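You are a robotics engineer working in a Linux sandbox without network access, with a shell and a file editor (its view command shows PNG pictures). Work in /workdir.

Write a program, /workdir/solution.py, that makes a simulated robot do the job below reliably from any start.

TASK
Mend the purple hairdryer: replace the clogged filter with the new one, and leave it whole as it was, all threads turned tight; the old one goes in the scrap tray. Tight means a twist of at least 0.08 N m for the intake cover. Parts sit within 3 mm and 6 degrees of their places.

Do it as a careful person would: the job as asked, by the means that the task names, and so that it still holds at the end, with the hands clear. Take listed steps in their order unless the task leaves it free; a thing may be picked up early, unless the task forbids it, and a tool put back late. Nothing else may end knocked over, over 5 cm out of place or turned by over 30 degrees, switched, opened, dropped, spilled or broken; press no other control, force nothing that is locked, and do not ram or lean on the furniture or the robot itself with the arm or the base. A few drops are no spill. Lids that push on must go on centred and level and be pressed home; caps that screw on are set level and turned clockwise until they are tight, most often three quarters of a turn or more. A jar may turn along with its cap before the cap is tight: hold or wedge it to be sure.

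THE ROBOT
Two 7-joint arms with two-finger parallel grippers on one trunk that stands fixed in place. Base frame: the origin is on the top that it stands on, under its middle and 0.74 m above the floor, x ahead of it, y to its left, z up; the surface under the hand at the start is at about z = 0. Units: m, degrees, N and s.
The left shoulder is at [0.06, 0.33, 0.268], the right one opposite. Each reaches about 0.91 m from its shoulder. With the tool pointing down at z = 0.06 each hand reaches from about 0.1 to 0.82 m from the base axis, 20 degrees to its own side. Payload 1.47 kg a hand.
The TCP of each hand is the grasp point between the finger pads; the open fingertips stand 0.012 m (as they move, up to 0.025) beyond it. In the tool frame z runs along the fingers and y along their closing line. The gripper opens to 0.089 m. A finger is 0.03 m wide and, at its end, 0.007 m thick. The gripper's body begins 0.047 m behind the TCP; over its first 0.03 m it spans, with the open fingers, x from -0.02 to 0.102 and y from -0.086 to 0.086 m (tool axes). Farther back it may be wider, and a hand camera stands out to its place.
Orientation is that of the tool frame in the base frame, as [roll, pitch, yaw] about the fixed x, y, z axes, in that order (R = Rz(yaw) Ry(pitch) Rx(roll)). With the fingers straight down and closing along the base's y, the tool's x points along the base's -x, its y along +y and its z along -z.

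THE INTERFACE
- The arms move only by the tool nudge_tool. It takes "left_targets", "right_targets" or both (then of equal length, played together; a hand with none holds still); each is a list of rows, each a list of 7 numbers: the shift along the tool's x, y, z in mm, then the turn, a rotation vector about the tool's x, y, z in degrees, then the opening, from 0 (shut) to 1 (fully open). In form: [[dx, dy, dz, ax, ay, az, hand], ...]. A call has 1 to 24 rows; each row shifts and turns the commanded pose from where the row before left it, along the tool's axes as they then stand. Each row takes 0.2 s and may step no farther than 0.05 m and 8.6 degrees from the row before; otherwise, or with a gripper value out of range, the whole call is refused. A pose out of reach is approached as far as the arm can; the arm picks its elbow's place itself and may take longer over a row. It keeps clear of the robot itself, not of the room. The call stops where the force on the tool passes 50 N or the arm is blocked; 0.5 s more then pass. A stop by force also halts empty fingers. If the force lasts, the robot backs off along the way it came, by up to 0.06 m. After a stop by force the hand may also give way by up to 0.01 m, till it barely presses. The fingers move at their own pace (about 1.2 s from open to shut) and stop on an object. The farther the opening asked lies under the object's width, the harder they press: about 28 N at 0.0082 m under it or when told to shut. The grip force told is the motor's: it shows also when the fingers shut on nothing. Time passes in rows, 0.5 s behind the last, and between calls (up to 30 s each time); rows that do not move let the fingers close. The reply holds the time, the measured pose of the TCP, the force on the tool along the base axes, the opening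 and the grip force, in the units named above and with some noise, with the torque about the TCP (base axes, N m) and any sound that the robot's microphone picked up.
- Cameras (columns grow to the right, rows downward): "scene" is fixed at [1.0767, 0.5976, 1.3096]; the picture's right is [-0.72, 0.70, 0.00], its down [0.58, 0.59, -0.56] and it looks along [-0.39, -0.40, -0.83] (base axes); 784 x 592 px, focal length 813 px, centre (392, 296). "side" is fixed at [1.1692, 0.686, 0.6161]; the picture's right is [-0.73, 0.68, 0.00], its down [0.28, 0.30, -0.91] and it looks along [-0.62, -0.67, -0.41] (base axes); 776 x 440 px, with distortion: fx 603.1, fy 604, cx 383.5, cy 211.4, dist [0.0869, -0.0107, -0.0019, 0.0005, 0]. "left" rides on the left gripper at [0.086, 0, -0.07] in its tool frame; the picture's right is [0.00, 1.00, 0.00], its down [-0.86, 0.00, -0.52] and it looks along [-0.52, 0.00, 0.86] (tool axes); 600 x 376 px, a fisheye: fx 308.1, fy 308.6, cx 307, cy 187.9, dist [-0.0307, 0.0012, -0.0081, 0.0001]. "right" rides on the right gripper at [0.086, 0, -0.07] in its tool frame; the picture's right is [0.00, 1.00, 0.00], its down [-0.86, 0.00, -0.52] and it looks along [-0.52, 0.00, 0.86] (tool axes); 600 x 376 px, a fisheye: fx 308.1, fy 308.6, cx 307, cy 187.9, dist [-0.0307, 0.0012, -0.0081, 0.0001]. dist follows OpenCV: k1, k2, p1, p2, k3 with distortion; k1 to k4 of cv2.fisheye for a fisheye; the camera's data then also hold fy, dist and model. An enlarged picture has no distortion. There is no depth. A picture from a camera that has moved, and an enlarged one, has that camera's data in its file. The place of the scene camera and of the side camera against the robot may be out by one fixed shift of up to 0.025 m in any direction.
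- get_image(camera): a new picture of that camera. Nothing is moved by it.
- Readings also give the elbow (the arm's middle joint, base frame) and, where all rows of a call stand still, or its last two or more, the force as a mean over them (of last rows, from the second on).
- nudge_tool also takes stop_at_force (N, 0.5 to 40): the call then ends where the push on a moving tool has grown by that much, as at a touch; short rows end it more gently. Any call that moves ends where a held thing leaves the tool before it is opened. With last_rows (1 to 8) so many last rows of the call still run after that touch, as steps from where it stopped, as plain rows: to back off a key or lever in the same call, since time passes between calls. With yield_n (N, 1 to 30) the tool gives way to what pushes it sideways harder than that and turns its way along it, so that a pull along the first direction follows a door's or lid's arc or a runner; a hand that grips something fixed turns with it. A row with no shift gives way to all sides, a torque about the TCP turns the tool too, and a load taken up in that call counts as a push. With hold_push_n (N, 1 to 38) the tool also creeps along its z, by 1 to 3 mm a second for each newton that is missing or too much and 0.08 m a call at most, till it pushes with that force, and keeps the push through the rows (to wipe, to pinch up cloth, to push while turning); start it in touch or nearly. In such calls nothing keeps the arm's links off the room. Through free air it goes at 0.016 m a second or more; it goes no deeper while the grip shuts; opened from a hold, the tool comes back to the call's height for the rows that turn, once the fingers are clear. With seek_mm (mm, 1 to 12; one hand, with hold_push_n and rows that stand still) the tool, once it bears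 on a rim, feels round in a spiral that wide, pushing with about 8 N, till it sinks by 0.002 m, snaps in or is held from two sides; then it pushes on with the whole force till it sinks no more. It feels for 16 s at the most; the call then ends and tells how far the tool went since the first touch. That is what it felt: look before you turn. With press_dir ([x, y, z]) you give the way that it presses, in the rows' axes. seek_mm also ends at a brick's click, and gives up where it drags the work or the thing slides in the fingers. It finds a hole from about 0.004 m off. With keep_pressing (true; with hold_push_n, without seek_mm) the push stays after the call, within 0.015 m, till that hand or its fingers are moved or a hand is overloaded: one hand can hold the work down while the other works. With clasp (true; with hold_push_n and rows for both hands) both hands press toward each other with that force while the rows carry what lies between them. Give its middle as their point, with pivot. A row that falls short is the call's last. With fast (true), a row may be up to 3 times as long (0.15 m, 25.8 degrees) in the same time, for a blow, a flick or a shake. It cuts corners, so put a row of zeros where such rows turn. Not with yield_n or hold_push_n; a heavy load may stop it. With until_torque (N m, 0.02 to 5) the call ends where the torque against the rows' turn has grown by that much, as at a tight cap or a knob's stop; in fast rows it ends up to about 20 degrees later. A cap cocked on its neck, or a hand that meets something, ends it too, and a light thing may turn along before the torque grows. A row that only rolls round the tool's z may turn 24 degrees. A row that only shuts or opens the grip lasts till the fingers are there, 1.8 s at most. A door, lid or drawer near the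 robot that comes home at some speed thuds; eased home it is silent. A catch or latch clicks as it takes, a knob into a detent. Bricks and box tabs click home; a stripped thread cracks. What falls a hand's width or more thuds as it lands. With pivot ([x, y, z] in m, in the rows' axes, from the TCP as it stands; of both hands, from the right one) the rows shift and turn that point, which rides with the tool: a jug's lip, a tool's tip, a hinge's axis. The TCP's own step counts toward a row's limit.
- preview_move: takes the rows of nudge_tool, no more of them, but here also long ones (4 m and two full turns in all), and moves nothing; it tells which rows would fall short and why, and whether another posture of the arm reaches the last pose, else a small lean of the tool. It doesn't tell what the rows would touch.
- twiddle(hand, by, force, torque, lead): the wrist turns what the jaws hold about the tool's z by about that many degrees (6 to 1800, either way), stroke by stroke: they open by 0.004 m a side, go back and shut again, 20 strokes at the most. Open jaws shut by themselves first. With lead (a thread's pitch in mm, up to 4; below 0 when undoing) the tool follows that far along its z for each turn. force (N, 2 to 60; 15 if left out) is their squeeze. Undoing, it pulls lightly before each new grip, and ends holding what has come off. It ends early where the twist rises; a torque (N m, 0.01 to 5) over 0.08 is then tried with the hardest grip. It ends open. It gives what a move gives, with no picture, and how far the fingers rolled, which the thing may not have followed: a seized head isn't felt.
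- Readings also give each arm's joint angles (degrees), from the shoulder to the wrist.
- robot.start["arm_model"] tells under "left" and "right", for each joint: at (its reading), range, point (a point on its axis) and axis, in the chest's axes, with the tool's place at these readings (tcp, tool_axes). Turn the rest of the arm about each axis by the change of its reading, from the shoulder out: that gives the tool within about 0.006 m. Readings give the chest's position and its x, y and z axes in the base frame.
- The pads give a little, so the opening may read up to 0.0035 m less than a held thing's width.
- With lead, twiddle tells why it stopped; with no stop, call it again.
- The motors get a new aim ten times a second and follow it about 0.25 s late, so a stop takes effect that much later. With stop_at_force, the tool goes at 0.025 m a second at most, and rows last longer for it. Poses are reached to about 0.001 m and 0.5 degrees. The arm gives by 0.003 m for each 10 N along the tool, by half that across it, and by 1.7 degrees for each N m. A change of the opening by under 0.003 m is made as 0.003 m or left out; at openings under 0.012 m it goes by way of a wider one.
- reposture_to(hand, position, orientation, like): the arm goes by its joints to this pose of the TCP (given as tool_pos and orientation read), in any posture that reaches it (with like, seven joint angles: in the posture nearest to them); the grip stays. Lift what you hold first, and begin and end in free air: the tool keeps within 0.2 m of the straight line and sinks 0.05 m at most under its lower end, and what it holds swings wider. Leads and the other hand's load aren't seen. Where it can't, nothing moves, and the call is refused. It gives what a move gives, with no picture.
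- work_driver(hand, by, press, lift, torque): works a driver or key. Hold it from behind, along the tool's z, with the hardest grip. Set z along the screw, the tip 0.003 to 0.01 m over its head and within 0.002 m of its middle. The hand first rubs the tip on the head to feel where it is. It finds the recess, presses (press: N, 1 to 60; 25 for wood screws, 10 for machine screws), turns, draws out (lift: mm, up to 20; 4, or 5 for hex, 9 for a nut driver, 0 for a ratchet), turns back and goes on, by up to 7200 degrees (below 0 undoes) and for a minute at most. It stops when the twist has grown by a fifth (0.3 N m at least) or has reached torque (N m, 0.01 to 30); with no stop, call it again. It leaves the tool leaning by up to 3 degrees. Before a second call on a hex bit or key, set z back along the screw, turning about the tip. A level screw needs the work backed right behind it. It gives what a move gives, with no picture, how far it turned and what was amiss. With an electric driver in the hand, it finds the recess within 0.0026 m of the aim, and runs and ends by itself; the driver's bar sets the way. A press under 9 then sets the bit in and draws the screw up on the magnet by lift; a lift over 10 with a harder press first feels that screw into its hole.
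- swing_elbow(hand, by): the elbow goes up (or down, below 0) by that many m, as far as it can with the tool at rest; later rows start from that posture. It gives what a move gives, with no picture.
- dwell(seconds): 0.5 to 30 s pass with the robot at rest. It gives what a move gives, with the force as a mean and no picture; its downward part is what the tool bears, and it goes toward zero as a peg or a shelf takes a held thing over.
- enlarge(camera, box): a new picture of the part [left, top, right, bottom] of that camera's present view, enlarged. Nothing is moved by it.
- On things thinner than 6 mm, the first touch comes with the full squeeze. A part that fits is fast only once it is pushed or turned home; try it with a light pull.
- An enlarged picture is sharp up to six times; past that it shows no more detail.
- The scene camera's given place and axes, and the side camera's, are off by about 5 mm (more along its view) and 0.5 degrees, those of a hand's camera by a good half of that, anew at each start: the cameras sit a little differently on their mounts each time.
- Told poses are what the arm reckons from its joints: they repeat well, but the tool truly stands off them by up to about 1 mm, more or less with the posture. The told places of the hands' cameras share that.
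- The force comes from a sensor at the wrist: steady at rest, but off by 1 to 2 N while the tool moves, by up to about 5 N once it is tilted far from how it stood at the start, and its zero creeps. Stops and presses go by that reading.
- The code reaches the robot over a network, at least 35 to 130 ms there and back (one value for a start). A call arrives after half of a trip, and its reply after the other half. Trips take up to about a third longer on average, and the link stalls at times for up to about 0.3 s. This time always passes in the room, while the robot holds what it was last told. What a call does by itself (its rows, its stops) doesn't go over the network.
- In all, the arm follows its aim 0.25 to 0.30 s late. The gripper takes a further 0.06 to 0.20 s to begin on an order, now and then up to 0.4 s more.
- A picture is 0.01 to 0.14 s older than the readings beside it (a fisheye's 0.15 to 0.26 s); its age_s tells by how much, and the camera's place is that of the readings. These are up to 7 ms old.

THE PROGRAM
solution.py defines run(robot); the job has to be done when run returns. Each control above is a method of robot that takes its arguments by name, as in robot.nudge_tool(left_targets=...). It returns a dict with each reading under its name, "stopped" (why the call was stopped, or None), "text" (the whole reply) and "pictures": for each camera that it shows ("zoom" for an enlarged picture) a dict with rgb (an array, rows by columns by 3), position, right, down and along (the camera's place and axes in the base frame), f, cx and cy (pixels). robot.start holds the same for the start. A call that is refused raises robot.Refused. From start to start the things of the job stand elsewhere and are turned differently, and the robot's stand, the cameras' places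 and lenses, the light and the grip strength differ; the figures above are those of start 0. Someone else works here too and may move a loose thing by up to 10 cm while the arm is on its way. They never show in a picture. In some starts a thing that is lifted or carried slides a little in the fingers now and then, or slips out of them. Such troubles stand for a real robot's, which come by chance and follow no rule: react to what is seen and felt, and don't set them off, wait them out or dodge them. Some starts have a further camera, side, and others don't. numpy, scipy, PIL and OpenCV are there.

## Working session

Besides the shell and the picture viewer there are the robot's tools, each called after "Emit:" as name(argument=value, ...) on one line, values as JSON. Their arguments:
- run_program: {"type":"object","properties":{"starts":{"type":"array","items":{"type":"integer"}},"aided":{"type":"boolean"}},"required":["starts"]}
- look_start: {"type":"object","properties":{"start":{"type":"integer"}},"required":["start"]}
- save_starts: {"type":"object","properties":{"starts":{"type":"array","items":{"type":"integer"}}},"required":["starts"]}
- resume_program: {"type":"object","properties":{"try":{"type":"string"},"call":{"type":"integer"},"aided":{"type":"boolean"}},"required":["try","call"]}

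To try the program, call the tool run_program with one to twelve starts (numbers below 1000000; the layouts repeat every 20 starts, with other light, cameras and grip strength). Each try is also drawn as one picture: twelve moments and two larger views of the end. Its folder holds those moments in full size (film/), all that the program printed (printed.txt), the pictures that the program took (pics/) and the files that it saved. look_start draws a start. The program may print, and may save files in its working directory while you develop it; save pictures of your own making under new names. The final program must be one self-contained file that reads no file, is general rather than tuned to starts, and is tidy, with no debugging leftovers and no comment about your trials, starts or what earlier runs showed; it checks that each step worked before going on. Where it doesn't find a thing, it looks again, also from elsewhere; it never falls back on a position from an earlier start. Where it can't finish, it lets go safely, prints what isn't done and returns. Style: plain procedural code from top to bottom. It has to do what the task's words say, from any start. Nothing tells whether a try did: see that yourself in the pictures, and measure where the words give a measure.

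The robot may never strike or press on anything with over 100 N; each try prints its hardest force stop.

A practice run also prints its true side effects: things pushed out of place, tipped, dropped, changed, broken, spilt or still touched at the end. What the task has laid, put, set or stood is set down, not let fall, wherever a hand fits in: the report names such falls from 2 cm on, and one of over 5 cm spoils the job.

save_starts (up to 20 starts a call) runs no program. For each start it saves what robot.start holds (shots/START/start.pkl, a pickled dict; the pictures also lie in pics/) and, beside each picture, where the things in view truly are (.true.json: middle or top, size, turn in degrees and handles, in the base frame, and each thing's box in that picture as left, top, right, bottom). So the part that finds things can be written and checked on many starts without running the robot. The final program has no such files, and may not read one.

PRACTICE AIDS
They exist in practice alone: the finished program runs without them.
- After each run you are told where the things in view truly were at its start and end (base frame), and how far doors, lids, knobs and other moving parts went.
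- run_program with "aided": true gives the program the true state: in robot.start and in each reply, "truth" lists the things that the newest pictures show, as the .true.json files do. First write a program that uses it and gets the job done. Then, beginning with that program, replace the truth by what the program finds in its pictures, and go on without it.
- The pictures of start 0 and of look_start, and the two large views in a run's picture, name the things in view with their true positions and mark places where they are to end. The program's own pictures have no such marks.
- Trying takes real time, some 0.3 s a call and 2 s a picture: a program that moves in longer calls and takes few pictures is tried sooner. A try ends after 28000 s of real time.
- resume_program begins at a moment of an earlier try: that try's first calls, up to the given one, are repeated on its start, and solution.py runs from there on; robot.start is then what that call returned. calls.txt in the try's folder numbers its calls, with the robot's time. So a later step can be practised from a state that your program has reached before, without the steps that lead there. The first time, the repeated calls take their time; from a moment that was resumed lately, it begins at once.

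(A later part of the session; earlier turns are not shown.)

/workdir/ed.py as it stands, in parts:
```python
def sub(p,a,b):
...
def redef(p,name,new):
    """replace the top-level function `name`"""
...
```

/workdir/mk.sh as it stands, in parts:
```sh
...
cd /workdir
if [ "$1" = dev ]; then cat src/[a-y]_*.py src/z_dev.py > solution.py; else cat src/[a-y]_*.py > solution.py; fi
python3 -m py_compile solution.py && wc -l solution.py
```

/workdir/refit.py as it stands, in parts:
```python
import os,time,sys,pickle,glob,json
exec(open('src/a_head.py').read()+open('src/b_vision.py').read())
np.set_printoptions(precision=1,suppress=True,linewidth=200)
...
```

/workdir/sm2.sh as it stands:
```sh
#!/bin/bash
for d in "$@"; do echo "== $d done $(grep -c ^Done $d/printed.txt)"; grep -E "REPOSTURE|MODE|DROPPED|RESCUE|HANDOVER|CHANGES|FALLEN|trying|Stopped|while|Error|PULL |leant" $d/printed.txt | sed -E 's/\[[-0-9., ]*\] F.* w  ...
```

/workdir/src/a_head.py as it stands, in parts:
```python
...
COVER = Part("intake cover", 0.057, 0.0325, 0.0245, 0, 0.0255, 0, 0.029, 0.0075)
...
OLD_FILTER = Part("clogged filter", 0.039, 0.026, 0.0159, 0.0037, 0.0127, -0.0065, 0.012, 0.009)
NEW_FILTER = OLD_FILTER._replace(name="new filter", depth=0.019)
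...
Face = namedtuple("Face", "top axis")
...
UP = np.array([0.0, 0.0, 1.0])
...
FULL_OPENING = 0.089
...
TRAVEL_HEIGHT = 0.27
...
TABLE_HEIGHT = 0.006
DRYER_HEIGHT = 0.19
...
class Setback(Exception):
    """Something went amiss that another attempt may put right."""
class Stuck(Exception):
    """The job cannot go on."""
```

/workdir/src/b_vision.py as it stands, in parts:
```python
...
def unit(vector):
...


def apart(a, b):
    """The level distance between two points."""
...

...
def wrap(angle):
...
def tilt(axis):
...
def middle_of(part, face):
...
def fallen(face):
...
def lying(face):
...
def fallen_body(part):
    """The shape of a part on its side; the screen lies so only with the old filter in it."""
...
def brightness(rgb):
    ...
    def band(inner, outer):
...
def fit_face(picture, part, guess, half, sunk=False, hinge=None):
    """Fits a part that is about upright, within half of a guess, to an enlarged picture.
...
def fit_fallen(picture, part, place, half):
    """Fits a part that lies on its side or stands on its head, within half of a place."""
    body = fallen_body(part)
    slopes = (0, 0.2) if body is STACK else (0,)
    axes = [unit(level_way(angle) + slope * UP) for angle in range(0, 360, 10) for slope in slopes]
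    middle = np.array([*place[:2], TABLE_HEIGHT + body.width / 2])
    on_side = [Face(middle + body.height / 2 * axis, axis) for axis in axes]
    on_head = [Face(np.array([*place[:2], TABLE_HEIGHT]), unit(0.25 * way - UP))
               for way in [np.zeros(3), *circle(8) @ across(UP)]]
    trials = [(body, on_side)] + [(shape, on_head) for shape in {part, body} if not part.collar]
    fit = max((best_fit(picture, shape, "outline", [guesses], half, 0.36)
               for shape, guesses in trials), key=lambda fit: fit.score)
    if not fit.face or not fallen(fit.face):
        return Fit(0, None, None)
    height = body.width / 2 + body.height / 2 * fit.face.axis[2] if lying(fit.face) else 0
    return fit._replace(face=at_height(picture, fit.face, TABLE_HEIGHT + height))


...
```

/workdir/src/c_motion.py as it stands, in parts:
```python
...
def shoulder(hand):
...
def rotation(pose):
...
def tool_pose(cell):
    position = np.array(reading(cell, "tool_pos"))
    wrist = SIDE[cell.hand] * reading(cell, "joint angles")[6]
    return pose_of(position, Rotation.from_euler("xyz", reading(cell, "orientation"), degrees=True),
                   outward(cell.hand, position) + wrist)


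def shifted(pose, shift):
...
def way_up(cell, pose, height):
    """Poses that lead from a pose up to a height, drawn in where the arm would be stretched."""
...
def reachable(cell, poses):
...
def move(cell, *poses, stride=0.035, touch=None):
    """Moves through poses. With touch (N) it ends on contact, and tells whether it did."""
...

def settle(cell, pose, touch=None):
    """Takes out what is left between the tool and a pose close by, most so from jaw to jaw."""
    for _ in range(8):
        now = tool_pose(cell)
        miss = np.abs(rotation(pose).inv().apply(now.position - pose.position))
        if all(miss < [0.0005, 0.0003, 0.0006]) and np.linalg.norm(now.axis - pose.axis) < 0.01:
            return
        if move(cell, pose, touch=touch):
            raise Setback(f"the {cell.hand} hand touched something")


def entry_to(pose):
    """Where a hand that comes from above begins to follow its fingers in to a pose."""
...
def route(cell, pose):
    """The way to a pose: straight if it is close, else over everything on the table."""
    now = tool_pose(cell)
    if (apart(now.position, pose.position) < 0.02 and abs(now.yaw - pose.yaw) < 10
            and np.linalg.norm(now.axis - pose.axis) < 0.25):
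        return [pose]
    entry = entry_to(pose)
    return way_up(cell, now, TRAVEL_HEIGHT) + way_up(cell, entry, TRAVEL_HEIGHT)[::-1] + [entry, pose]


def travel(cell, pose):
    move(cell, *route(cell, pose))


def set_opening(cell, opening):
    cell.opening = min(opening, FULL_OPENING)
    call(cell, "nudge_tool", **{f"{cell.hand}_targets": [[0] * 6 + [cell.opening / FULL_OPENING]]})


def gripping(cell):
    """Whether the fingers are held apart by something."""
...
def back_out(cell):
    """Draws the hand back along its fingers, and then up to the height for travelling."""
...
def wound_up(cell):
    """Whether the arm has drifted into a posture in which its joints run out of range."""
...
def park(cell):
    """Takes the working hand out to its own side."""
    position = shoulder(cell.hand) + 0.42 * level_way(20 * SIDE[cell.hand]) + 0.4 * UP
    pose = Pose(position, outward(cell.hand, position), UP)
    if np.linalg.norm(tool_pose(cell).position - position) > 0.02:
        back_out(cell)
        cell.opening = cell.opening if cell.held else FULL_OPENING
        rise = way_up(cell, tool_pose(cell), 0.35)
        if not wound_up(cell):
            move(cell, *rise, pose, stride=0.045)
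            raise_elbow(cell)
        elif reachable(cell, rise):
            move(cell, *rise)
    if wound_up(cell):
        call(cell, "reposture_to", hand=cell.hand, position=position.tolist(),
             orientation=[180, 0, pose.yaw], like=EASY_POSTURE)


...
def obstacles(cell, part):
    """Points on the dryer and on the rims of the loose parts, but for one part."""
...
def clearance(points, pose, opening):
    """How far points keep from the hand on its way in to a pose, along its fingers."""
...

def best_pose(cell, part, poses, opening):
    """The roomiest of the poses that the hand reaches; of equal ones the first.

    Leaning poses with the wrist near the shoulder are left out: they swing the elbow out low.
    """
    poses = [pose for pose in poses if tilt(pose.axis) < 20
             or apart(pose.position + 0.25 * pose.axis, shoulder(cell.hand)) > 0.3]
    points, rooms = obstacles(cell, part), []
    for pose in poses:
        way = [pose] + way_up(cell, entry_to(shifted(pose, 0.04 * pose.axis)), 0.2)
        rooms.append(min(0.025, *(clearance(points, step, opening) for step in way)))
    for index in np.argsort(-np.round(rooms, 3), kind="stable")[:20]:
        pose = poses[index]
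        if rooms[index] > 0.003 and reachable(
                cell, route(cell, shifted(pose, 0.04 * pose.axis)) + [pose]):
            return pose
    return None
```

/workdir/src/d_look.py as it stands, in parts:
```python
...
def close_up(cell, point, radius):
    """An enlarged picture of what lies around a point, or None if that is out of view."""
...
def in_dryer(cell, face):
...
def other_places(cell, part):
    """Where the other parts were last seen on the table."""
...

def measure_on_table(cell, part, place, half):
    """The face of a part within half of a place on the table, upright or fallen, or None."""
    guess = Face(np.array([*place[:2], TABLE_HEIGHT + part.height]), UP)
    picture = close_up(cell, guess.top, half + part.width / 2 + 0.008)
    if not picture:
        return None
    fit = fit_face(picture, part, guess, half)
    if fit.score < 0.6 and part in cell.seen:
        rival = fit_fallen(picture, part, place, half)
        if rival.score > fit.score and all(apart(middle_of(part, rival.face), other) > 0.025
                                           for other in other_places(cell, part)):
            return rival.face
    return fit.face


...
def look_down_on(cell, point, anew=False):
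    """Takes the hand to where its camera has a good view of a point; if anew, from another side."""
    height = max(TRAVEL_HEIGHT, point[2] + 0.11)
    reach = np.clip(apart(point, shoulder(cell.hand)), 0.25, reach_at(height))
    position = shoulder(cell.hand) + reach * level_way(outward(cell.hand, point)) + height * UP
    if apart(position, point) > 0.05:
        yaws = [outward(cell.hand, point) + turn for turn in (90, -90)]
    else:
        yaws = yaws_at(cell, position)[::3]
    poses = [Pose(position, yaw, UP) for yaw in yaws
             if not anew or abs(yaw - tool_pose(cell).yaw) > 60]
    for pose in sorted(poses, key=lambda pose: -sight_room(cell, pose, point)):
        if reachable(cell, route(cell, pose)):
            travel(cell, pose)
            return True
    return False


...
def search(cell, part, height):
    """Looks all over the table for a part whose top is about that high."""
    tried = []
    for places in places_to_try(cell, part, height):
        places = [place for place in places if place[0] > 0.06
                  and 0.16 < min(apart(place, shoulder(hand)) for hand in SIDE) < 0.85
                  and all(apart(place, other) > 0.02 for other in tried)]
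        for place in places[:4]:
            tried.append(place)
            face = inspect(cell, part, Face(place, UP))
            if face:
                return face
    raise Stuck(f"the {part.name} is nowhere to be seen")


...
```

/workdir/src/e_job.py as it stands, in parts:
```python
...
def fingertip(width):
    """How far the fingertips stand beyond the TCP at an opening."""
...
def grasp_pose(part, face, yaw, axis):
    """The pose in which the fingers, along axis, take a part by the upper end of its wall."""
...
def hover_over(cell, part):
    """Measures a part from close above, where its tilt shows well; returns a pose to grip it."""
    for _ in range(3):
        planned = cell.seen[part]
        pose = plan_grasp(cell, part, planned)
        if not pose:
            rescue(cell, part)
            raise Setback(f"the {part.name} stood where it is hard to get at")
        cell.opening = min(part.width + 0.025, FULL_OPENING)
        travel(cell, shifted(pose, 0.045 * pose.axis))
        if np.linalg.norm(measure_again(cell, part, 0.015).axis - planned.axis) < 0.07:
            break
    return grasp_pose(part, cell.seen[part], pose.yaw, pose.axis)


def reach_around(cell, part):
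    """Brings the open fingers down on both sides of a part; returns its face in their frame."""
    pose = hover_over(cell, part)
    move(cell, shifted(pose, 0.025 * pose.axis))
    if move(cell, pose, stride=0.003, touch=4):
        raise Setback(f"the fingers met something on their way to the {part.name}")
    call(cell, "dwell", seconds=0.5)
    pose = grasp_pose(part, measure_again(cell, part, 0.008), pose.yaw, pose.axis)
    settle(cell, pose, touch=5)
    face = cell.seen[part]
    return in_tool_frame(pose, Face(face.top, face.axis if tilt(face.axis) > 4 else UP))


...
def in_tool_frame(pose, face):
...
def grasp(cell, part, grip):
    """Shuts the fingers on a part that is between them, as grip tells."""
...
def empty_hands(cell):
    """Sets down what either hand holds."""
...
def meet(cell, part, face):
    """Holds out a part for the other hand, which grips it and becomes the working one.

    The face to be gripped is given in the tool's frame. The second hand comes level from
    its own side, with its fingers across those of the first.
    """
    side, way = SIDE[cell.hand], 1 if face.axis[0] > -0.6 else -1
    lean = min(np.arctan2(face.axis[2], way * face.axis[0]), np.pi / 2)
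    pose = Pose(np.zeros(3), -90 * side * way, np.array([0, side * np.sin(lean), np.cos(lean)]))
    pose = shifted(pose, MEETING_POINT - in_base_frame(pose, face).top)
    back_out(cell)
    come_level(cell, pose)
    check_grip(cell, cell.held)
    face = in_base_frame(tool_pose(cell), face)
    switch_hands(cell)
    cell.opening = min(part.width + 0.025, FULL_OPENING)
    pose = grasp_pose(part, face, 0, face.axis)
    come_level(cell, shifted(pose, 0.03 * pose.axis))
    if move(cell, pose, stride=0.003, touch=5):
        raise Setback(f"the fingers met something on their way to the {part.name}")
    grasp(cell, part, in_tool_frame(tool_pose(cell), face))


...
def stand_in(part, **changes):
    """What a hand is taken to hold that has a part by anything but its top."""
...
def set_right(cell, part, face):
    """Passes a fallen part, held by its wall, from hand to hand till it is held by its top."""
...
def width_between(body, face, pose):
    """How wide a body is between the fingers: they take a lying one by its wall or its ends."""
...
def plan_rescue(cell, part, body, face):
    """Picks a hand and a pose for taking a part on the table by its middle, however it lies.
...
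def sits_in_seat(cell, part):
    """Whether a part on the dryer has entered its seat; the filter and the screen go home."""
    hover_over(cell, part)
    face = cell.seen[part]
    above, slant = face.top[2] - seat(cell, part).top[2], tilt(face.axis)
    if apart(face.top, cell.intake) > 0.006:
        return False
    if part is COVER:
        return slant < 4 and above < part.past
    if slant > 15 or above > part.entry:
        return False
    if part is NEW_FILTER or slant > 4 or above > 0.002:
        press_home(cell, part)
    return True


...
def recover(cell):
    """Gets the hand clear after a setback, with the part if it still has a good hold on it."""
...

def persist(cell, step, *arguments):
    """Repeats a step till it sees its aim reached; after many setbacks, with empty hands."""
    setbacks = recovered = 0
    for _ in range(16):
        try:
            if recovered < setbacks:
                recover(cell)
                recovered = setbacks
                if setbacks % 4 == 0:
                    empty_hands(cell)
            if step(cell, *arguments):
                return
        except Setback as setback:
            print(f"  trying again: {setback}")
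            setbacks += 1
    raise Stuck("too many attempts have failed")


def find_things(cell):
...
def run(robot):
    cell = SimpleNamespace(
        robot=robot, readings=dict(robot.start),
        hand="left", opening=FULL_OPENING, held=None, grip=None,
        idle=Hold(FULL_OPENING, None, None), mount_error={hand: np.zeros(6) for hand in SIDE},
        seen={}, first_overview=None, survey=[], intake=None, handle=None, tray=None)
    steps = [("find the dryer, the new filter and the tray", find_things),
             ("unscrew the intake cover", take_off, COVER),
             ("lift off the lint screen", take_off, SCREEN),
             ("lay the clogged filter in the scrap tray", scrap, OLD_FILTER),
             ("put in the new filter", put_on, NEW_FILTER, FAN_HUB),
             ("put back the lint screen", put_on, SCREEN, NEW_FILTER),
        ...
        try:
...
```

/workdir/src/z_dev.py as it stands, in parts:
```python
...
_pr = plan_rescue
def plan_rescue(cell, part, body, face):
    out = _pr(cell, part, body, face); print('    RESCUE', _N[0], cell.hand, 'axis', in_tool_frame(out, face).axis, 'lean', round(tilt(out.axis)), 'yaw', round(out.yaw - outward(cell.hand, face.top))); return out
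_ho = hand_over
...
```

```bash
cd /workdir && cp -r src src_v4 && cat > p1.py <<'E'
from ed import *
sub('b_vision.py','''    if part is COVER:
        return warm > 0.12 and grain > 0.15
    if part is OLD_FILTER:
        return warm > 0.08 and grain < 0.1 and np.median(light) < np.log(170)
    if part is NEW_FILTER:
        return warm < 0.25 and grain < 0.1 and np.median(light) > np.log(60)
''','''    dirt = np.median(brightness(band(0.0166, 0.0178))) - np.median(light)
    if part is COVER:
        return warm > 0.12 and grain > 0.15
    if part is OLD_FILTER:
        return warm > 0.08 and grain < 0.1 and dirt > 0.09 and np.median(light) < np.log(170)
    if part is NEW_FILTER:
        return warm < 0.29 and grain < 0.1 and dirt < 0.2 and np.median(light) > np.log(60)
''')
sub('b_vision.py','half, 0.36)','half, 0.41)')
redef('d_look.py','measure_on_table','''
def measure_on_table(cell, part, place, half):
    """The face of a part within half of a place on the table, upright or fallen, or None."""
    guess = Face(np.array([*place[:2], TABLE_HEIGHT + part.height]), UP)
    picture = close_up(cell, guess.top, half + part.width / 2 + 0.008)
    if not picture:
        return None
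    fits = [fit_face(picture, part, guess, half)]
    if fits[0].score < 0.6 and part in cell.seen:
        fits.append(fit_fallen(picture, part, place, half))
    fits = [fit for fit in fits if fit.face and all(
        apart(middle_of(part, fit.face), other) > 0.025 for other in other_places(cell, part))]
    return max(fits, key=lambda fit: fit.score).face if fits else None
''')
sub('c_motion.py','''def best_pose(cell, part, poses, opening):
    """The roomiest of the poses that the hand reaches; of equal ones the first.

    Leaning poses with the wrist near the shoulder are left out: they swing the elbow out low.
    """''','''def failed_before(cell, pose):
    """Whether the fingers stood about so at one of the last two setbacks."""
    return any(apart(pose.position, last.position) < 0.05
               and abs(wrap(2 * (pose.yaw - last.yaw))) < 55 for last in cell.setbacks[-2:])


def best_pose(cell, part, poses, opening):
    """The roomiest of the poses that the hand reaches; of equal ones the first.

    Poses that have just failed come last. Leaning poses with the wrist near the shoulder are
    left out: they swing the elbow out low.
    """''')
sub('c_motion.py','''        rooms.append(min(0.025, *(clearance(points, step, opening) for step in way)))''',
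'''        enough = 0.004 if failed_before(cell, pose) else 0.025
        rooms.append(min(enough, *(clearance(points, step, opening) for step in way)))''')
redef('e_job.py','rescue','''
def feel_table(cell, part, pose):
    """Follows the open fingers in past a pose till they touch the table; returns its height."""
    travel(cell, shifted(pose, 0.1 * pose.axis))
    move(cell, shifted(pose, -0.02 * pose.axis), stride=0.002, touch=4)
    now = tool_pose(cell)
    corners = [[side, 0, fingertip(cell.opening)] for side in (-0.015, 0.015)]
    floor = now.position[2] + rotation(now).apply(corners)[:, 2].min()
    if floor > 0.022:
        raise Setback(f"the fingers met something on their way to the {part.name}")
    return floor


def rescue(cell, part):
    """Takes up a part that has fallen over or is hard to get at, and gets it the right way up."""
    face = cell.seen[part]
    if in_dryer(cell, face):
        raise Stuck(f"neither hand reaches the {part.name}")
    body = fallen_body(part) if fallen(face) else part
    pose = plan_rescue(cell, part, body, face)
    middle, width = middle_of(body, face), width_between(body, face, pose)
    cell.opening = width + 0.02
    floor = feel_table(cell, part, pose)
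    gap = max(0.003, 0.75 * body.width - fingertip(width)) if lying(face) else 0.003
    rise = fingertip(width) - fingertip(cell.opening) + gap
    move(cell, shifted(tool_pose(cell), rise * pose.axis))
    middle[2] += floor - TABLE_HEIGHT if fallen(face) else 0
    middle, axis = np.array(in_tool_frame(tool_pose(cell), Face(middle, face.axis))) * [1, 0, 1]
    grasp(cell, stand_in(part, width=width, height=body.width),
          Face(middle - body.width / 2 * UP, -UP))
    back_out(cell)
    if fallen(face) and width == body.width:
        set_right(cell, part, Face(middle + body.height / 2 * unit(axis), unit(axis)))
''')
sub('e_job.py','''    cell.opening = min(part.width + 0.025, FULL_OPENING)
    pose = grasp_pose(part, face, 0, face.axis)''','''    cell.opening = min(part.width + 0.025, 0.075)
    pose = grasp_pose(part, face, 0, face.axis)''')
redef('e_job.py','persist','''
def persist(cell, step, *arguments):
    """Repeats a step till it sees its aim reached; after many setbacks, with empty hands."""
    cell.setbacks, recovered = [], 0
    for _ in range(16):
        try:
            if recovered < len(cell.setbacks):
                recover(cell)
                recovered = len(cell.setbacks)
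                if recovered % 4 == 0:
                    empty_hands(cell)
            if step(cell, *arguments):
                return
        except Setback as setback:
            print(f"  trying again: {setback}")
            cell.setbacks.append(tool_pose(cell))
    raise Stuck("too many attempts have failed")
''')
sub('e_job.py','''seen={}, first_overview=None, survey=[], intake=None, handle=None, tray=None)''','''seen={}, first_overview=None, survey=[], intake=None, handle=None, tray=None, setbacks=[])''')
E
python3 p1.py && sed -i 's/tray=None)/tray=None, setbacks=[])/' e0.py && ./ex.sh e2.py && echo ok
```

```text
ok
```

Emit:
run_program(starts=[120,123,126,122,127,128,129,130], aided=true)

```text
start 120: the program ran to its end; ended at 974 s after 606 calls; force stops 0; side effects: none; picture: runs/049_start120/film.png
truly, at the start (base frame, m): new filter middle [0.694, 0.079, 0.021], turned 180.0 degrees; intake cover middle [0.553, 0.064, 0.173], turned 180.0 degrees; scrap top [0.149, 0.096, 0.004], turned 154.0 degrees; purple hairdryer middle [0.491, 0.064, 0.093], turned 180.0 degrees
truly, at the end (base frame, m): new filter middle [0.554, 0.064, 0.169], turned 173.0 degrees; lint screen middle [0.553, 0.064, 0.178], turned 98.0 degrees; intake cover middle [0.553, 0.064, 0.173], turned 39.0 degrees; clogged filter middle [0.149, 0.097, 0.017], turned 12.0 degrees; scrap top [0.149, 0.096, 0.004], turned 154.0 degrees

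start 123: the program ran to its end; ended at 714 s after 449 calls; force stops 0; side effects: none; picture: runs/049_start123/film.png
truly, at the start (base frame, m): new filter middle [0.694, 0.079, 0.021], turned 180.0 degrees; intake cover middle [0.553, 0.064, 0.173], turned 180.0 degrees; scrap top [0.153, 0.135, 0.004], turned -149.0 degrees; purple hairdryer middle [0.491, 0.064, 0.093], turned 180.0 degrees; dryer holder middle [0.509, 0.064, 0.07], turned -180.0 degrees; dryer service board middle [0.584, -0.031, 0.004], turned -180.0 degrees; scrap tray middle [0.153, 0.135, 0.012], turned -149.0 degrees
truly, at the end (base frame, m): new filter middle [0.553, 0.064, 0.169], turned -73.0 degrees; lint screen middle [0.553, 0.064, 0.178], turned 152.0 degrees; intake cover middle [0.553, 0.064, 0.173], turned -160.0 degrees; clogged filter middle [0.152, 0.135, 0.017], turned -160.0 degrees; scrap top [0.153, 0.135, 0.004], turned -149.0 degrees

start 126: the program ran to its end; ended at 663 s after 416 calls; force stops 0; side effects: none; picture: runs/049_start126/film.png
truly, at the start (base frame, m): new filter middle [0.547, -0.223, 0.021], turned 135.0 degrees; intake cover middle [0.436, -0.133, 0.173], turned 135.0 degrees; scrap top [0.099, 0.122, 0.004], turned 162.0 degrees; purple hairdryer middle [0.393, -0.09, 0.093], turned 135.0 degrees; dryer holder middle [0.405, -0.102, 0.07], turned 135.0 degrees; dryer service board middle [0.391, -0.223, 0.004], turned 135.0 degrees; scrap tray middle [0.099, 0.122, 0.012], turned 162.0 degrees
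truly, at the end (base frame, m): new filter middle [0.437, -0.134, 0.169], turned 76.0 degrees; lint screen middle [0.437, -0.133, 0.178], turned 92.0 degrees; intake cover middle [0.437, -0.133, 0.173], turned -178.0 degrees; clogged filter middle [0.098, 0.122, 0.017], turned -167.0 degrees; scrap top [0.099, 0.122, 0.004], turned 162.0 degrees; dryer leaflet middle [0.396, -0.609, 0.133], turned 135.0 degrees

start 122: the program ran to its end; ended at 543 s after 317 calls; force stops 0; side effects: none; picture: runs/049_start122/film.png
truly, at the start (base frame, m): new filter middle [0.476, -0.223, 0.021], turned 135.0 degrees; intake cover middle [0.366, -0.133, 0.173], turned 135.0 degrees; scrap top [0.076, 0.161, 0.004], turned 139.0 degrees; purple hairdryer middle [0.322, -0.09, 0.093], turned 135.0 degrees; dryer holder middle [0.335, -0.102, 0.07], turned 135.0 degrees; dryer service board middle [0.321, -0.223, 0.004], turned 135.0 degrees; dryer leaflet middle [0.29, -0.572, 0.133], turned 135.0 degrees
truly, at the end (base frame, m): new filter middle [0.476, -0.228, 0.021], turned 132.0 degrees; lint screen middle [0.446, -0.171, 0.014], turned -18.0 degrees; intake cover middle [0.366, -0.286, 0.024], turned -25.0 degrees; clogged filter middle [0.365, -0.133, 0.169], turned 134.0 degrees; scrap top [0.076, 0.161, 0.004], turned 139.0 degrees; dryer leaflet middle [0.29, -0.572, 0.133], turned 135.0 degrees

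start 127: the program ran to its end; ended at 538 s after 326 calls; force stops 0; side effects: dr filter on the floor; picture: runs/049_start127/film.png
truly, at the start (base frame, m): new filter middle [0.511, -0.258, 0.021], turned 135.0 degrees; intake cover middle [0.401, -0.169, 0.173], turned 135.0 degrees; scrap top [0.161, 0.142, 0.004], turned 157.0 degrees; purple hairdryer middle [0.358, -0.125, 0.093], turned 135.0 degrees; dryer service board middle [0.356, -0.258, 0.004], turned 135.0 degrees; dryer holder middle [0.37, -0.138, 0.07], turned 135.0 degrees; dryer leaflet middle [0.32, -0.613, 0.133], turned 135.0 degrees
truly, at the end (base frame, m):

start 128: the program ran to its end; ended at 590 s after 341 calls; force stops 0; side effects: dr cover on the floor; picture: runs/049_start128/film.png
truly, at the start (base frame, m): new filter middle [0.694, 0.079, 0.021], turned 180.0 degrees; intake cover middle [0.553, 0.064, 0.173], turned 180.0 degrees; scrap top [0.158, -0.005, 0.004], turned -153.0 degrees; purple hairdryer middle [0.492, 0.064, 0.093], turned 180.0 degrees; dryer holder middle [0.509, 0.064, 0.07], turned 180.0 degrees
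truly, at the end (base frame, m): new filter middle [0.694, 0.079, 0.021], turned 180.0 degrees; lint screen middle [0.552, 0.065, 0.178], turned -179.0 degrees; clogged filter middle [0.552, 0.065, 0.169], turned -179.0 degrees; scrap top [0.158, -0.005, 0.004], turned -153.0 degrees

start 129: the program ran to its end; ended at 1143 s after 819 calls; force stops 2, the hardest at 74 N; side effects: dr cover on the floor; picture: runs/049_start129/film.png
truly, at the start (base frame, m): new filter middle [0.476, -0.223, 0.021], turned 135.0 degrees; intake cover middle [0.366, -0.133, 0.173], turned 135.0 degrees; scrap top [0.064, 0.14, 0.004], turned 119.0 degrees; purple hairdryer middle [0.322, -0.09, 0.093], turned 135.0 degrees; dryer holder middle [0.335, -0.102, 0.07], turned 135.0 degrees; dryer service board middle [0.321, -0.223, 0.004], turned 135.0 degrees
truly, at the end (base frame, m): new filter middle [0.366, -0.134, 0.169], turned 154.0 degrees; lint screen middle [0.367, -0.133, 0.178], turned 89.0 degrees; clogged filter middle [0.063, 0.141, 0.017], turned -144.0 degrees; scrap top [0.064, 0.14, 0.004], turned 119.0 degrees
truly, parts that move: pink mailer left front ear turns from 90 (shut) to 0 (open) degrees: -0 at the start, -0 to -0 on the way, -0 at the end; pink mailer front wall turns from 90 (shut) to 0 (open) degrees: 0 at the start, 0 to 0 on the way, 0 at the end; pink mailer right front ear turns from 90 (shut) to 0 (open) degrees: -0 at the start, -0 to -0 on the way, -0 at the end

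start 130: the program ran to its end; ended at 688 s after 425 calls; force stops 0; side effects: none; picture: runs/049_start130/film.png
truly, at the start (base frame, m): new filter middle [0.694, 0.079, 0.021], turned 180.0 degrees; intake cover middle [0.553, 0.064, 0.173], turned 180.0 degrees; scrap top [0.172, 0.136, 0.004], turned -176.0 degrees; purple hairdryer middle [0.492, 0.064, 0.093], turned 180.0 degrees; scrap tray middle [0.172, 0.136, 0.012], turned -176.0 degrees; dryer holder middle [0.509, 0.064, 0.07], turned 180.0 degrees
truly, at the end (base frame, m): new filter middle [0.553, 0.063, 0.169], turned 174.0 degrees; lint screen middle [0.552, 0.063, 0.178], turned -160.0 degrees; intake cover middle [0.553, 0.064, 0.173], turned 92.0 degrees; clogged filter middle [0.171, 0.135, 0.017], turned 13.0 degrees; scrap top [0.172, 0.136, 0.004], turned -176.0 degrees
```

```bash
cd /workdir && W=135 H=22 ./sm2.sh runs/049_start12[279] runs/049_start120
```

```text
== runs/049_start122 done 2
 1     MODE ['lint screen', 'new filter']
 1     DROPPED 144 lint screen ([0.446, -0.172, 0.014], 180, True)
 1   trying again: the fingers do not hold the lint screen
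 1     REPOSTURE 151 right ([93, 42, -92, 79, 42, 99, -117], 0.4871) -> ([-8, -10, -10, 99, -2, 90, 2], 0.5659) None
 1     CHANGES 163 [[416, -272], [108, -164], [-8, 388], [164, -344], [468, -160], [108, -356], [368, -332], [848, 24]]
 1     fallen? 181 lint screen FALLEN [ 445.  -170.7   20. ] tilt 179 az 167 q 0.78 ([0.446, -0.172, 0.014], 180)
 1     RESCUE 184 right axis [-0. -0.  1.] lean 0 yaw -35
 1   trying again: the fingers met something on their way to the lint screen
 1     fallen? 192 lint screen FALLEN [ 443.9 -171.7   20. ] tilt 179 az 165 q 0.81 ([0.446, -0.172, 0.014], 180)
 1     RESCUE 193 right axis [-0.  0.  1.] lean 0 yaw -67
 1   trying again: the fingers met something on their way to the lint screen
 1     fallen? 201 lint screen FALLEN [ 443.9 -171.4   20. ] tilt 179 az 156 q 0.79 ([0.446, -0.172, 0.014], 180)
 1     RESCUE 202 right axis [-0. -0.  1.] lean 0 yaw -47
 1   trying again: the fingers met something on their way to the lint screen
 1     fallen? 210 lint screen FALLEN [ 443.6 -171.3   20. ] tilt 179 az 157 q 0.76 ([0.446, -0.172, 0.014], 180)
 1     RESCUE 211 right axis [-0. -0.  1.] lean 0 yaw -46
 1   trying again: the fingers met something on their way to the lint screen
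 1     fallen? 219 lint screen FALLEN [ 443.5 -171.4   20. ] tilt 179 az 152 q 0.79 ([0.446, -0.172, 0.014], 180)
 1     RESCUE 220 right axis [-0. -0.  1.] lean 0 yaw -50
 1   trying again: the fingers met something on their way to the lint screen
 1     fallen? 228 lint screen FALLEN [ 443.9 -171.4   20. ] tilt 179 az 154 q 0.79 ([0.446, -0.172, 0.014], 180)
 1     RESCUE 229 right axis [-0. -0.  1.] lean 0 yaw -49
== runs/049_start127 done 4
 1     MODE ['lint screen', 'new filter']
 1   trying again: the right hand was stopped: stopped in row 4 (right hand): the held thing left the tool; the commanded pose is now the 
 1     CHANGES 141 [[352, 28], [416, -292], [328, -304], [324, -140], [280, -128], [108, -480], [-32, -392], [-60, -124]]
 1     fallen? 144 lint screen FALLEN [344.3  20.2  19.7] tilt 167 az -134 q 0.99 ([0.343, 0.019, 0.011], 168)
 1     RESCUE 147 left axis [-0.2 -0.   1. ] lean 0 yaw 94
 1     HANDOVER 154 left [-2.9  0.  25.9] [-0.2  0.   1. ]
 1   trying again: the lint screen had fallen over
 1     DROPPED 254 new filter ([0.495, 0.662, -0.663], 50, False)
 1   trying again: the fan hub is not seen in the dryer
 1     CHANGES 270 [[508, -256], [484, -380], [412, -284], [204, 160], [132, 176], [-60, 388], [328, -308], [176, 100]]
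 1     fallen? 323 new filter FALLEN [ 352.9 -148.4   25.5] tilt 81 az -133 q 0.65 False
 1 Stopped, because neither hand reaches the new filter.
== runs/049_start129 done 6
 1     MODE ['intake cover', 'clogged filter']
 1     DROPPED 115 intake cover ([0.3, 0.123, -0.711], 90, True)
 1   trying again: the fingers do not hold the intake cover
 1     CHANGES 132 [[136, -40], [20, -368], [-60, 396], [12, 412], [448, 356], [848, 28], [-8, -444], [240, 76]]
 1     REPOSTURE 225 left ([-53, 31, 132, 106, -22, 95, -68], 0.538) -> ([-11, -10, -8, 99, -1, 90, 1], 0.5658) None
 1     # 301 nudge_tool right  ['the right upper arm leant on something, up to 52 N', 'stopped in row 13 (right hand): the arm was blocked
 1   trying again: the right hand was stopped: stopped in row 13 (right hand): the arm was blocked (upper arm on something outside); the c
 1     REPOSTURE 305 right ([-95, 73, 147, 130, -35, 114, -27], 0.3971) -> ([-11, -10, -8, 99, -1, 90, 1], 0.5661) None
 1     CHANGES 317 [[232, -372], [164, -412], [-20, -480], [308, -440], [12, -400], [-8, -436], [88, -480], [248, -480]]
 1     DROPPED 403 clogged filter ([0.402, 0.021, 0.013], 0, True)
 1   trying again: the fingers do not hold the clogged filter
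 1     CHANGES 420 [[404, 20], [232, -376], [164, -416], [308, -456], [-20, -480], [16, -400], [88, -480], [112, -176]]
 1     RESCUE 552 right axis [-0.8 -0.  -0.6] lean 0 yaw 114
 1   trying again: the fingers met something on their way to the intake cover
 1   trying again: the right hand was stopped: stopped in row 12 (right hand): the force on the tool passed its limit at 74 N (the reading
 1   trying again: the right hand was stopped: stopped in row 13 (right hand): the force on the tool passed its limit at 64 N (the reading
 1   trying again: the intake cover is no longer where it was
 1     CHANGES 615 [[472, -216], [316, -480], [24, 168], [24, -344], [220, -384], [0, -416], [108, -176], [140, -392]]
 1     REPOSTURE 676 right ([-74, 41, 155, 128, -16, 90, 94], 0.5209) -> ([-10, -10, -9, 99, -1, 91, 1], 0.566) None
 1 Stopped, because the intake cover is nowhere to be seen.
 1     REPOSTURE 819 left ([-72, 46, 162, 132, -12, 92, 16], 0.5092) -> ([-9, -10, -9, 99, -2, 91, 1], 0.5658) None
== runs/049_start120 done 7
 1     MODE ['intake cover', 'clogged filter']
 1     DROPPED 103 intake cover ([0.373, 0.069, 0.037], 90, True)
 1   trying again: the fingers do not hold the intake cover
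 1     CHANGES 120 [[360, 88], [48, -232], [292, 56], [-60, -480], [568, 416], [156, -136], [564, -204], [244, -112]]
 1     fallen? 123 intake cover FALLEN [373.1  70.8  34.5] tilt 89 az -89 q 0.52 ([0.373, 0.069, 0.037], 90)
 1     RESCUE 126 left axis [-0. -1. -0.] lean 33 yaw -137
 1   trying again: the intake cover had fallen over
 1     fallen? 155 intake cover FALLEN [559.6 222.6  34.5] tilt 90 az 138 q 0.59 ([0.56, 0.224, 0.029], 90)
 1     RESCUE 156 left axis [-1. -0.  0.] lean 0 yaw -31
 1     HANDOVER 163 left [-15.4   0.   14.5] [-1.  0.  0.]
 1   trying again: the intake cover had fallen over
 1     fallen? 198 intake cover FALLEN [553.6 -71.3  22.2] tilt 180 az 6 q 0.89 ([0.553, -0.071, 0.024], 180)
 1     RESCUE 199 right axis [-0. -0.  1.] lean 0 yaw -142
 1     HANDOVER 206 right [-0.1  0.  24.5] [-0. -0.  1.]
 1   trying again: the intake cover had fallen over
 1     PULL APART 279
 1   trying again: the clogged filter is no longer where it was
 1     DROPPED 383 clogged filter ([0.367, -0.039, 0.021], 0, True)
 1   trying again: the fingers do not hold the clogged filter
 1     CHANGES 400 [[364, -28], [456, -76], [500, -24], [48, -236], [520, -116], [604, 256], [-60, -480], [464, 56]]
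```

```bash
cd /workdir && grep -v '^$' runs/049_start122/printed.txt | sed -n '/RESCUE 184/,$p' | cut -c1-180 | head -9; echo; grep -v '^$' runs/049_start120/printed.txt | sed -n '/Done: unscrew/,/DROPPED 383/p' | cut -c1-180 | head -40; echo;  grep -v '^$' runs/049_start129/printed.txt | sed -n '/CHANGES 420/,/CHANGES 615/p' | grep -A14 -B6 'RESCUE 552' | cut -c1-200; ls runs/049_start122/pics | grep -E '^(19[0-9]|20[0-9]).*png' | tr '\n' ' '
```

```text
    RESCUE 184 right axis [-0. -0.  1.] lean 0 yaw -35
    # 187 nudge_tool right [0.4461, -0.1712, 0.0682] F [1.6, -0.4, 0.8] T [0.06, 0.2, -0.04] w 0.0655 ['TOUCH']
  trying again: the fingers met something on their way to the lint screen
    192 294s lint screen None T [446, -172, 14] tilt 180 0.3s
    fallen? 192 lint screen FALLEN [ 443.9 -171.7   20. ] tilt 179 az 165 q 0.81 ([0.446, -0.172, 0.014], 180)
    RESCUE 193 right axis [-0.  0.  1.] lean 0 yaw -67
    # 196 nudge_tool right [0.4452, -0.1717, 0.0707] F [1.2, -1.1, 0.5] T [0.11, 0.12, -0.01] w 0.0655 ['TOUCH']
  trying again: the fingers met something on their way to the lint screen
    201 313s lint screen None T [446, -172, 14] tilt 180 0.3s

Done: unscrew the intake cover
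    245 458s lint screen [552.5  64.7 184.2] tilt 0.7 n 89 q 0.97 T [552, 64, 178] tilt 0 err [0.5 0.7 0.2] 0.2s
    248 460s lint screen [552.2  64.5 183.5] tilt 0.5 n 90 q 0.99 T [552, 64, 178] tilt 0 err [ 0.2  0.5 -0.5] 0.2s
    252 465s lint screen [552.1  64.7 183.5] tilt 0.6 n 90 q 0.99 T [552, 64, 178] tilt 0 err [ 0.1  0.7 -0.5] 0.2s
    settled 8 [-0.7 -0.2  0.1]
    grasped 261 left 0.0459 [0.2, -0.3, 0.3]
    267 480s lint screen [566.1 229.1 260.6] tilt 0.4 n 90 q 0.98 T [566, 229, 255] tilt 0 err [ 0.1  0.1 -0.4] 0.2s
    270 483s lint screen [564.1 227.6  42.2] tilt 0.2 n 90 q 0.99 T [564, 227, 37] tilt 0 err [ 0.1  0.6 -0.8] 0.2s
    settled 8 [-1.2 -0.5  0.3]
    # 279 nudge_tool left [0.5636, 0.228, 0.0398] F [-0.2, -0.3, 0.2] T [0.04, -0.02, 0.0] w 0.0459 ['TOUCH']
    lowered lint screen [564.9 228.2  16.3] 14.4
    PULL APART 279
    grasped 293 right 0.0392 [0.0, -0.1, 1.0]
    parked right [17, -12, -7, 141, 96, 81, -40] [-12, -10, -7, 99, -1, 91, 1]
    PULLED 299
    303 540s lint screen [565.3 227.8 261.5] tilt 0.5 n 90 q 0.99 T [566, 228, 256] tilt 0 err [-0.7 -0.2 -0.5] 0.2s
    306 544s lint screen [565.2 228.4  41.5] tilt 0.3 n 90 q 0.98 T [566, 228, 36] tilt 0 err [-0.8  0.4 -1.5] 0.1s
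    settled 8 [-0.9  0.4  0.3]
    # 315 nudge_tool left [0.5646, 0.2295, 0.0233] F [0.4, -0.2, 0.7] T [0.02, 0.04, 0.01] w 0.0456 ['TOUCH']
    lowered lint screen [564.9 228.2  16.3] -1.7
    parked left [18, 7, -7, 102, 1, 71, -46] [2, -11, -19, 99, -4, 91, 3]
    323 569s clogged filter [365.3 -56.9 262.1] tilt 0.7 n 280 q 0.88 T [364, -56, 249] tilt 179 err [ 1.3 -0.9 -0.9] 0.2s
    326 573s clogged filter [365.2 -56.6  55.3] tilt 0.8 n 279 q 0.83 T [364, -55, 43] tilt 180 err [ 1.2 -1.6 -0.7] 0.2s
    settled 3 [-0.3  0.3 -0.3]
    # 330 nudge_tool right [0.3639, -0.0545, 0.0416] F [0.0, -0.1, 1.0] T [0.02, 0.0, 0.01] w 0.0389 ['TOUCH']
    lowered clogged filter [364.9 -55.8  30. ] 3.5
    parked right [14, -15, 26, 124, 6, 70, 24] [-9, -10, -10, 100, -2, 90, 2]
    337 593s lint screen [565.7 229.2  12.9] tilt 0.7 n 90 q 0.99 T [566, 229, 6] tilt 0 err [-0.3  0.2  0.9] 0.2s
Done: lift off the lint screen
    340 596s clogged filter [364.4 -54.2  35.7] tilt 0.3 n 274 q 0.81 T [364, -54, 21] tilt 180 err [ 0.4 -0.2  1.7] 0.2s
    parked left [48, -49, 15, 148, 12, 80, -13] [12, -12, -28, 99, -5, 91, 5]
    348 610s clogged filter None T [323, -87, 21] tilt 180 0.6s
  trying again: the clogged filter is no longer where it was
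    353 616s clogged filter [336.8 -81.5  61. ] tilt 7.4 n 158 q 0.31 T [323, -87, 21] tilt 180 err [13.8  5.5 27. ] 0.7s
    fallen? 353 clogged filter None ([0.323, -0.087, 0.021], 180)
    356 621s clogged filter [329.4 -90.1  42.3] tilt 4.5 n 193 q 0.45 T [323, -87, 21] tilt 180 err [ 6.4 -3.1  8.3] 0.6s
    359 623s clogged filter [324.4 -88.5  34.3] tilt 0.2 n 279 q 0.86 T [323, -87, 21] tilt 180 err [ 1.4 -1.5  0.3] 0.2s
    362 624s clogged filter [324.4 -88.3  34. ] tilt 0.1 n 278 q 0.87 T [323, -87, 21] tilt 180 err [ 1.4 -1.3 -0. ] 0.2s
    366 629s clogged filter [323.9 -88.8  33.4] tilt 0.6 n 282 q 0.87 T [323, -87, 21] tilt 180 err [ 0.9 -1.8 -0.6] 0.2s
    settled 5 [-0.  -0.  -0.1]

    545 764s lint screen [ 367.4 -134.3  184. ] tilt 0.4 n 90 q 0.99 T [367, -133, 178] tilt 0 err [ 0.4 -1.3 -0. ] 0.1s
Done: put back the lint screen
    548 768s intake cover None T [300, 123, -711] tilt 90 0.7s
    fallen? 548 intake cover None ([0.3, 0.123, -0.711], 90)
    551 773s intake cover [ 233.2 -469.1   53.9] tilt 55.8 n 46 q 0.28 T [300, 123, -711] tilt 90 err [ -66.8 -592.1  734.9] 0.8s
    fallen? 551 intake cover None ([0.3, 0.123, -0.711], 90)
    RESCUE 552 right axis [-0.8 -0.  -0.6] lean 0 yaw 114
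    # 554 nudge_tool right [0.2369, -0.4562, 0.1122] F [-0.3, 0.3, -0.2] T [0.0, -0.04, 0.0] w 0.077 ['TOUCH']
  trying again: the fingers met something on their way to the intake cover
    559 792s intake cover [ 229.4 -478.6   30.5] tilt 27.2 n 79 q 0.75 T [300, 123, -711] tilt 90 err [ -70.6 -601.6  711.5] 0.6s
    parked right [11, -59, -33, 146, -28, 88, -58] [7, -11, -24, 99, -4, 91, 4]
    # preview left hand would fall short: row 3, 4, 5, 6, 7, 8 (row 3: the arm is stretched; short by 0.294 m and 25.0 degrees; no clear posture reaches the last po
    # preview left hand would fall short: row 3, 4, 5, 6, 7, 8 (row 3: the arm is stretched; short by 0.294 m and 21.0 degrees; no clear posture reaches the last po
    # preview left hand would fall short: row 3, 4, 5, 6, 7, 8 (row 3: the arm is stretched; short by 0.294 m and 17.0 degrees; no clear posture reaches the last po
    # preview left hand would fall short: row 3, 4, 5, 6, 7, 8 (row 3: the arm is stretched; short by 0.293 m and 14.0 degrees; no clear posture reaches the last po
    # preview left hand would fall short: row 4, 5, 6, 7, 8, 9 (row 4: the arm is stretched; short by 0.291 m and 46.0 degrees; no clear posture reaches the last po
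    # preview left hand would fall short: row 3, 4, 5, 6, 7, 8 (row 3: the arm is stretched; short by 0.288 m and 11.0 degrees; no clear posture reaches the last po
    # preview left hand would fall short: row 4, 5, 6, 7, 8, 9 (row 4: the arm is stretched; short by 0.291 m and 50.0 degrees; no clear posture reaches the last po
    # preview left hand would fall short: row 3, 4, 5, 6, 7, 8 (row 3: the arm is stretched; short by 0.291 m and 8.0 degrees; no clear posture reaches the last pos
    # preview left hand would fall short: row 4, 5, 6, 7, 8, 9 (row 4: the arm is stretched; short by 0.292 m and 54.0 degrees; no clear posture reaches the last po
    # preview left hand would fall short: row 3, 4, 5, 6, 7, 8 (row 3: the arm is stretched; short by 0.289 m and 8.0 degrees; no clear posture reaches the last pos
192_zoom.png 205_zoom.png 
```

```bash
cd /workdir && cat > p1.py <<'E'
from ed import *
redef('c_motion.py','failed_before','''
def bumped_before(cell, pose):
    """Whether the hand stood about so when it last met something."""
    return any(apart(pose.position, bump.position) < 0.05 and pose.axis @ bump.axis > 0.95
               and abs(wrap(2 * (pose.yaw - bump.yaw))) < 55 for bump in cell.bumps)
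''')
redef('c_motion.py','best_pose','''
def best_pose(cell, part, poses, opening):
    """The roomiest of the poses that the hand reaches; of equal ones the first.

    Leaning poses with the wrist near the shoulder are left out: they swing the elbow out low.
    """
    poses = [pose for pose in poses if not bumped_before(cell, pose) and (
        tilt(pose.axis) < 20 or apart(pose.position + 0.25 * pose.axis, shoulder(cell.hand)) > 0.3)]
    points, rooms = obstacles(cell, part), []
    for pose in poses:
        way = [pose] + way_up(cell, entry_to(shifted(pose, 0.04 * pose.axis)), 0.2)
        rooms.append(min(0.025, *(clearance(points, step, opening) for step in way)))
    for index in np.argsort(-np.round(rooms, 3), kind="stable")[:20]:
        pose = poses[index]
        if rooms[index] > 0.003 and reachable(
                cell, route(cell, shifted(pose, 0.04 * pose.axis)) + [pose]):
            return pose
    return None
''')
sub('c_motion.py','''def settle(cell, pose, touch=None):''','''def bump(cell):
    """Notes where the hand has met something, so that it comes another way the next time."""
    cell.bumps.append(tool_pose(cell))
    raise Setback(f"the {cell.hand} hand met something on its way")


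def feel_along(cell, *poses, stride=0.003, touch=4):
    """Moves slowly through poses that ought to be free."""
    if move(cell, *poses, stride=stride, touch=touch):
        bump(cell)


def settle(cell, pose, touch):''')
sub('c_motion.py','''        if move(cell, pose, touch=touch):
            raise Setback(f"the {cell.hand} hand touched something")
''','''        feel_along(cell, pose, touch=touch)
''')
redef('c_motion.py','travel','''
def travel(cell, pose):
    """Takes the hand to a pose; an empty hand feels its way down among the things on the table."""
    way = route(cell, pose)
    if cell.held or pose.position[2] > DRYER_HEIGHT or len(way) == 1:
        move(cell, *way)
    else:
        move(cell, *way[:4])
        feel_along(cell, *way[4:], stride=0.01, touch=8)
''')
sub('c_motion.py','''    return way_up(cell, now, TRAVEL_HEIGHT) + way_up(cell, entry, TRAVEL_HEIGHT)[::-1] + [entry, pose]''',
'''    rise, descent = (way_up(cell, end, TRAVEL_HEIGHT) for end in (now, entry))
    return [*rise, *descent[::-1], entry, pose]''')
sub('d_look.py','''    height = max(TRAVEL_HEIGHT, point[2] + 0.11)
''','''    if wound_up(cell):
        park(cell)
    height = max(TRAVEL_HEIGHT, point[2] + 0.11)
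''')
sub('d_look.py','and 0.16 < min(','and 0.19 < min(')
sub('e_job.py','''    if move(cell, pose, stride=0.003, touch=4):
        raise Setback(f"the fingers met something on their way to the {part.name}")
''','''    feel_along(cell, pose)
''')
sub('e_job.py','''    if move(cell, pose, stride=0.003, touch=5):
        raise Setback(f"the fingers met something on their way to the {part.name}")
''','''    feel_along(cell, pose, touch=5)
''')
sub('e_job.py','''        raise Setback(f"the fingers met something on their way to the {part.name}")
    return floor''','''        bump(cell)
    return floor''')
sub('e_job.py','def feel_table(cell, part, pose)','def feel_table(cell, pose)')
sub('e_job.py','feel_table(cell, part, pose)','feel_table(cell, pose)')
sub('e_job.py','''            return pose
    raise Stuck(f"neither hand reaches the {part.name}")
''','''            return pose
    return None
''')
sub('e_job.py','''    if in_dryer(cell, face):
        raise Stuck(f"neither hand reaches the {part.name}")
    body = fallen_body(part) if fallen(face) else part
    pose = plan_rescue(cell, part, body, face)
''','''    body = fallen_body(part) if fallen(face) else part
    pose = None if in_dryer(cell, face) else plan_rescue(cell, part, body, face)
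    if not pose:
        trouble, cell.bumps = Setback if cell.bumps else Stuck, []
        raise trouble(f"neither hand reaches the {part.name}")
''')
redef('e_job.py','persist','''
def persist(cell, step, *arguments):
    """Repeats a step till it sees its aim reached; after many setbacks, with empty hands."""
    cell.bumps = []
    setbacks = recovered = 0
    for _ in range(16):
        try:
            if recovered < setbacks:
                recover(cell)
                recovered = setbacks
                if setbacks % 4 == 0:
                    empty_hands(cell)
            if step(cell, *arguments):
                return
        except Setback as setback:
            print(f"  trying again: {setback}")
            setbacks += 1
    raise Stuck("too many attempts have failed")
''')
sub('e_job.py','setbacks=[]','bumps=[]')
sub('z_dev.py',"out = _pr(cell, part, body, face); print(","out = _pr(cell, part, body, face); out and print(")
E
python3 p1.py && sed -i 's/setbacks=\[\]/bumps=[]/' e0.py && ./mk.sh dev
```

```text
1811 solution.py
```

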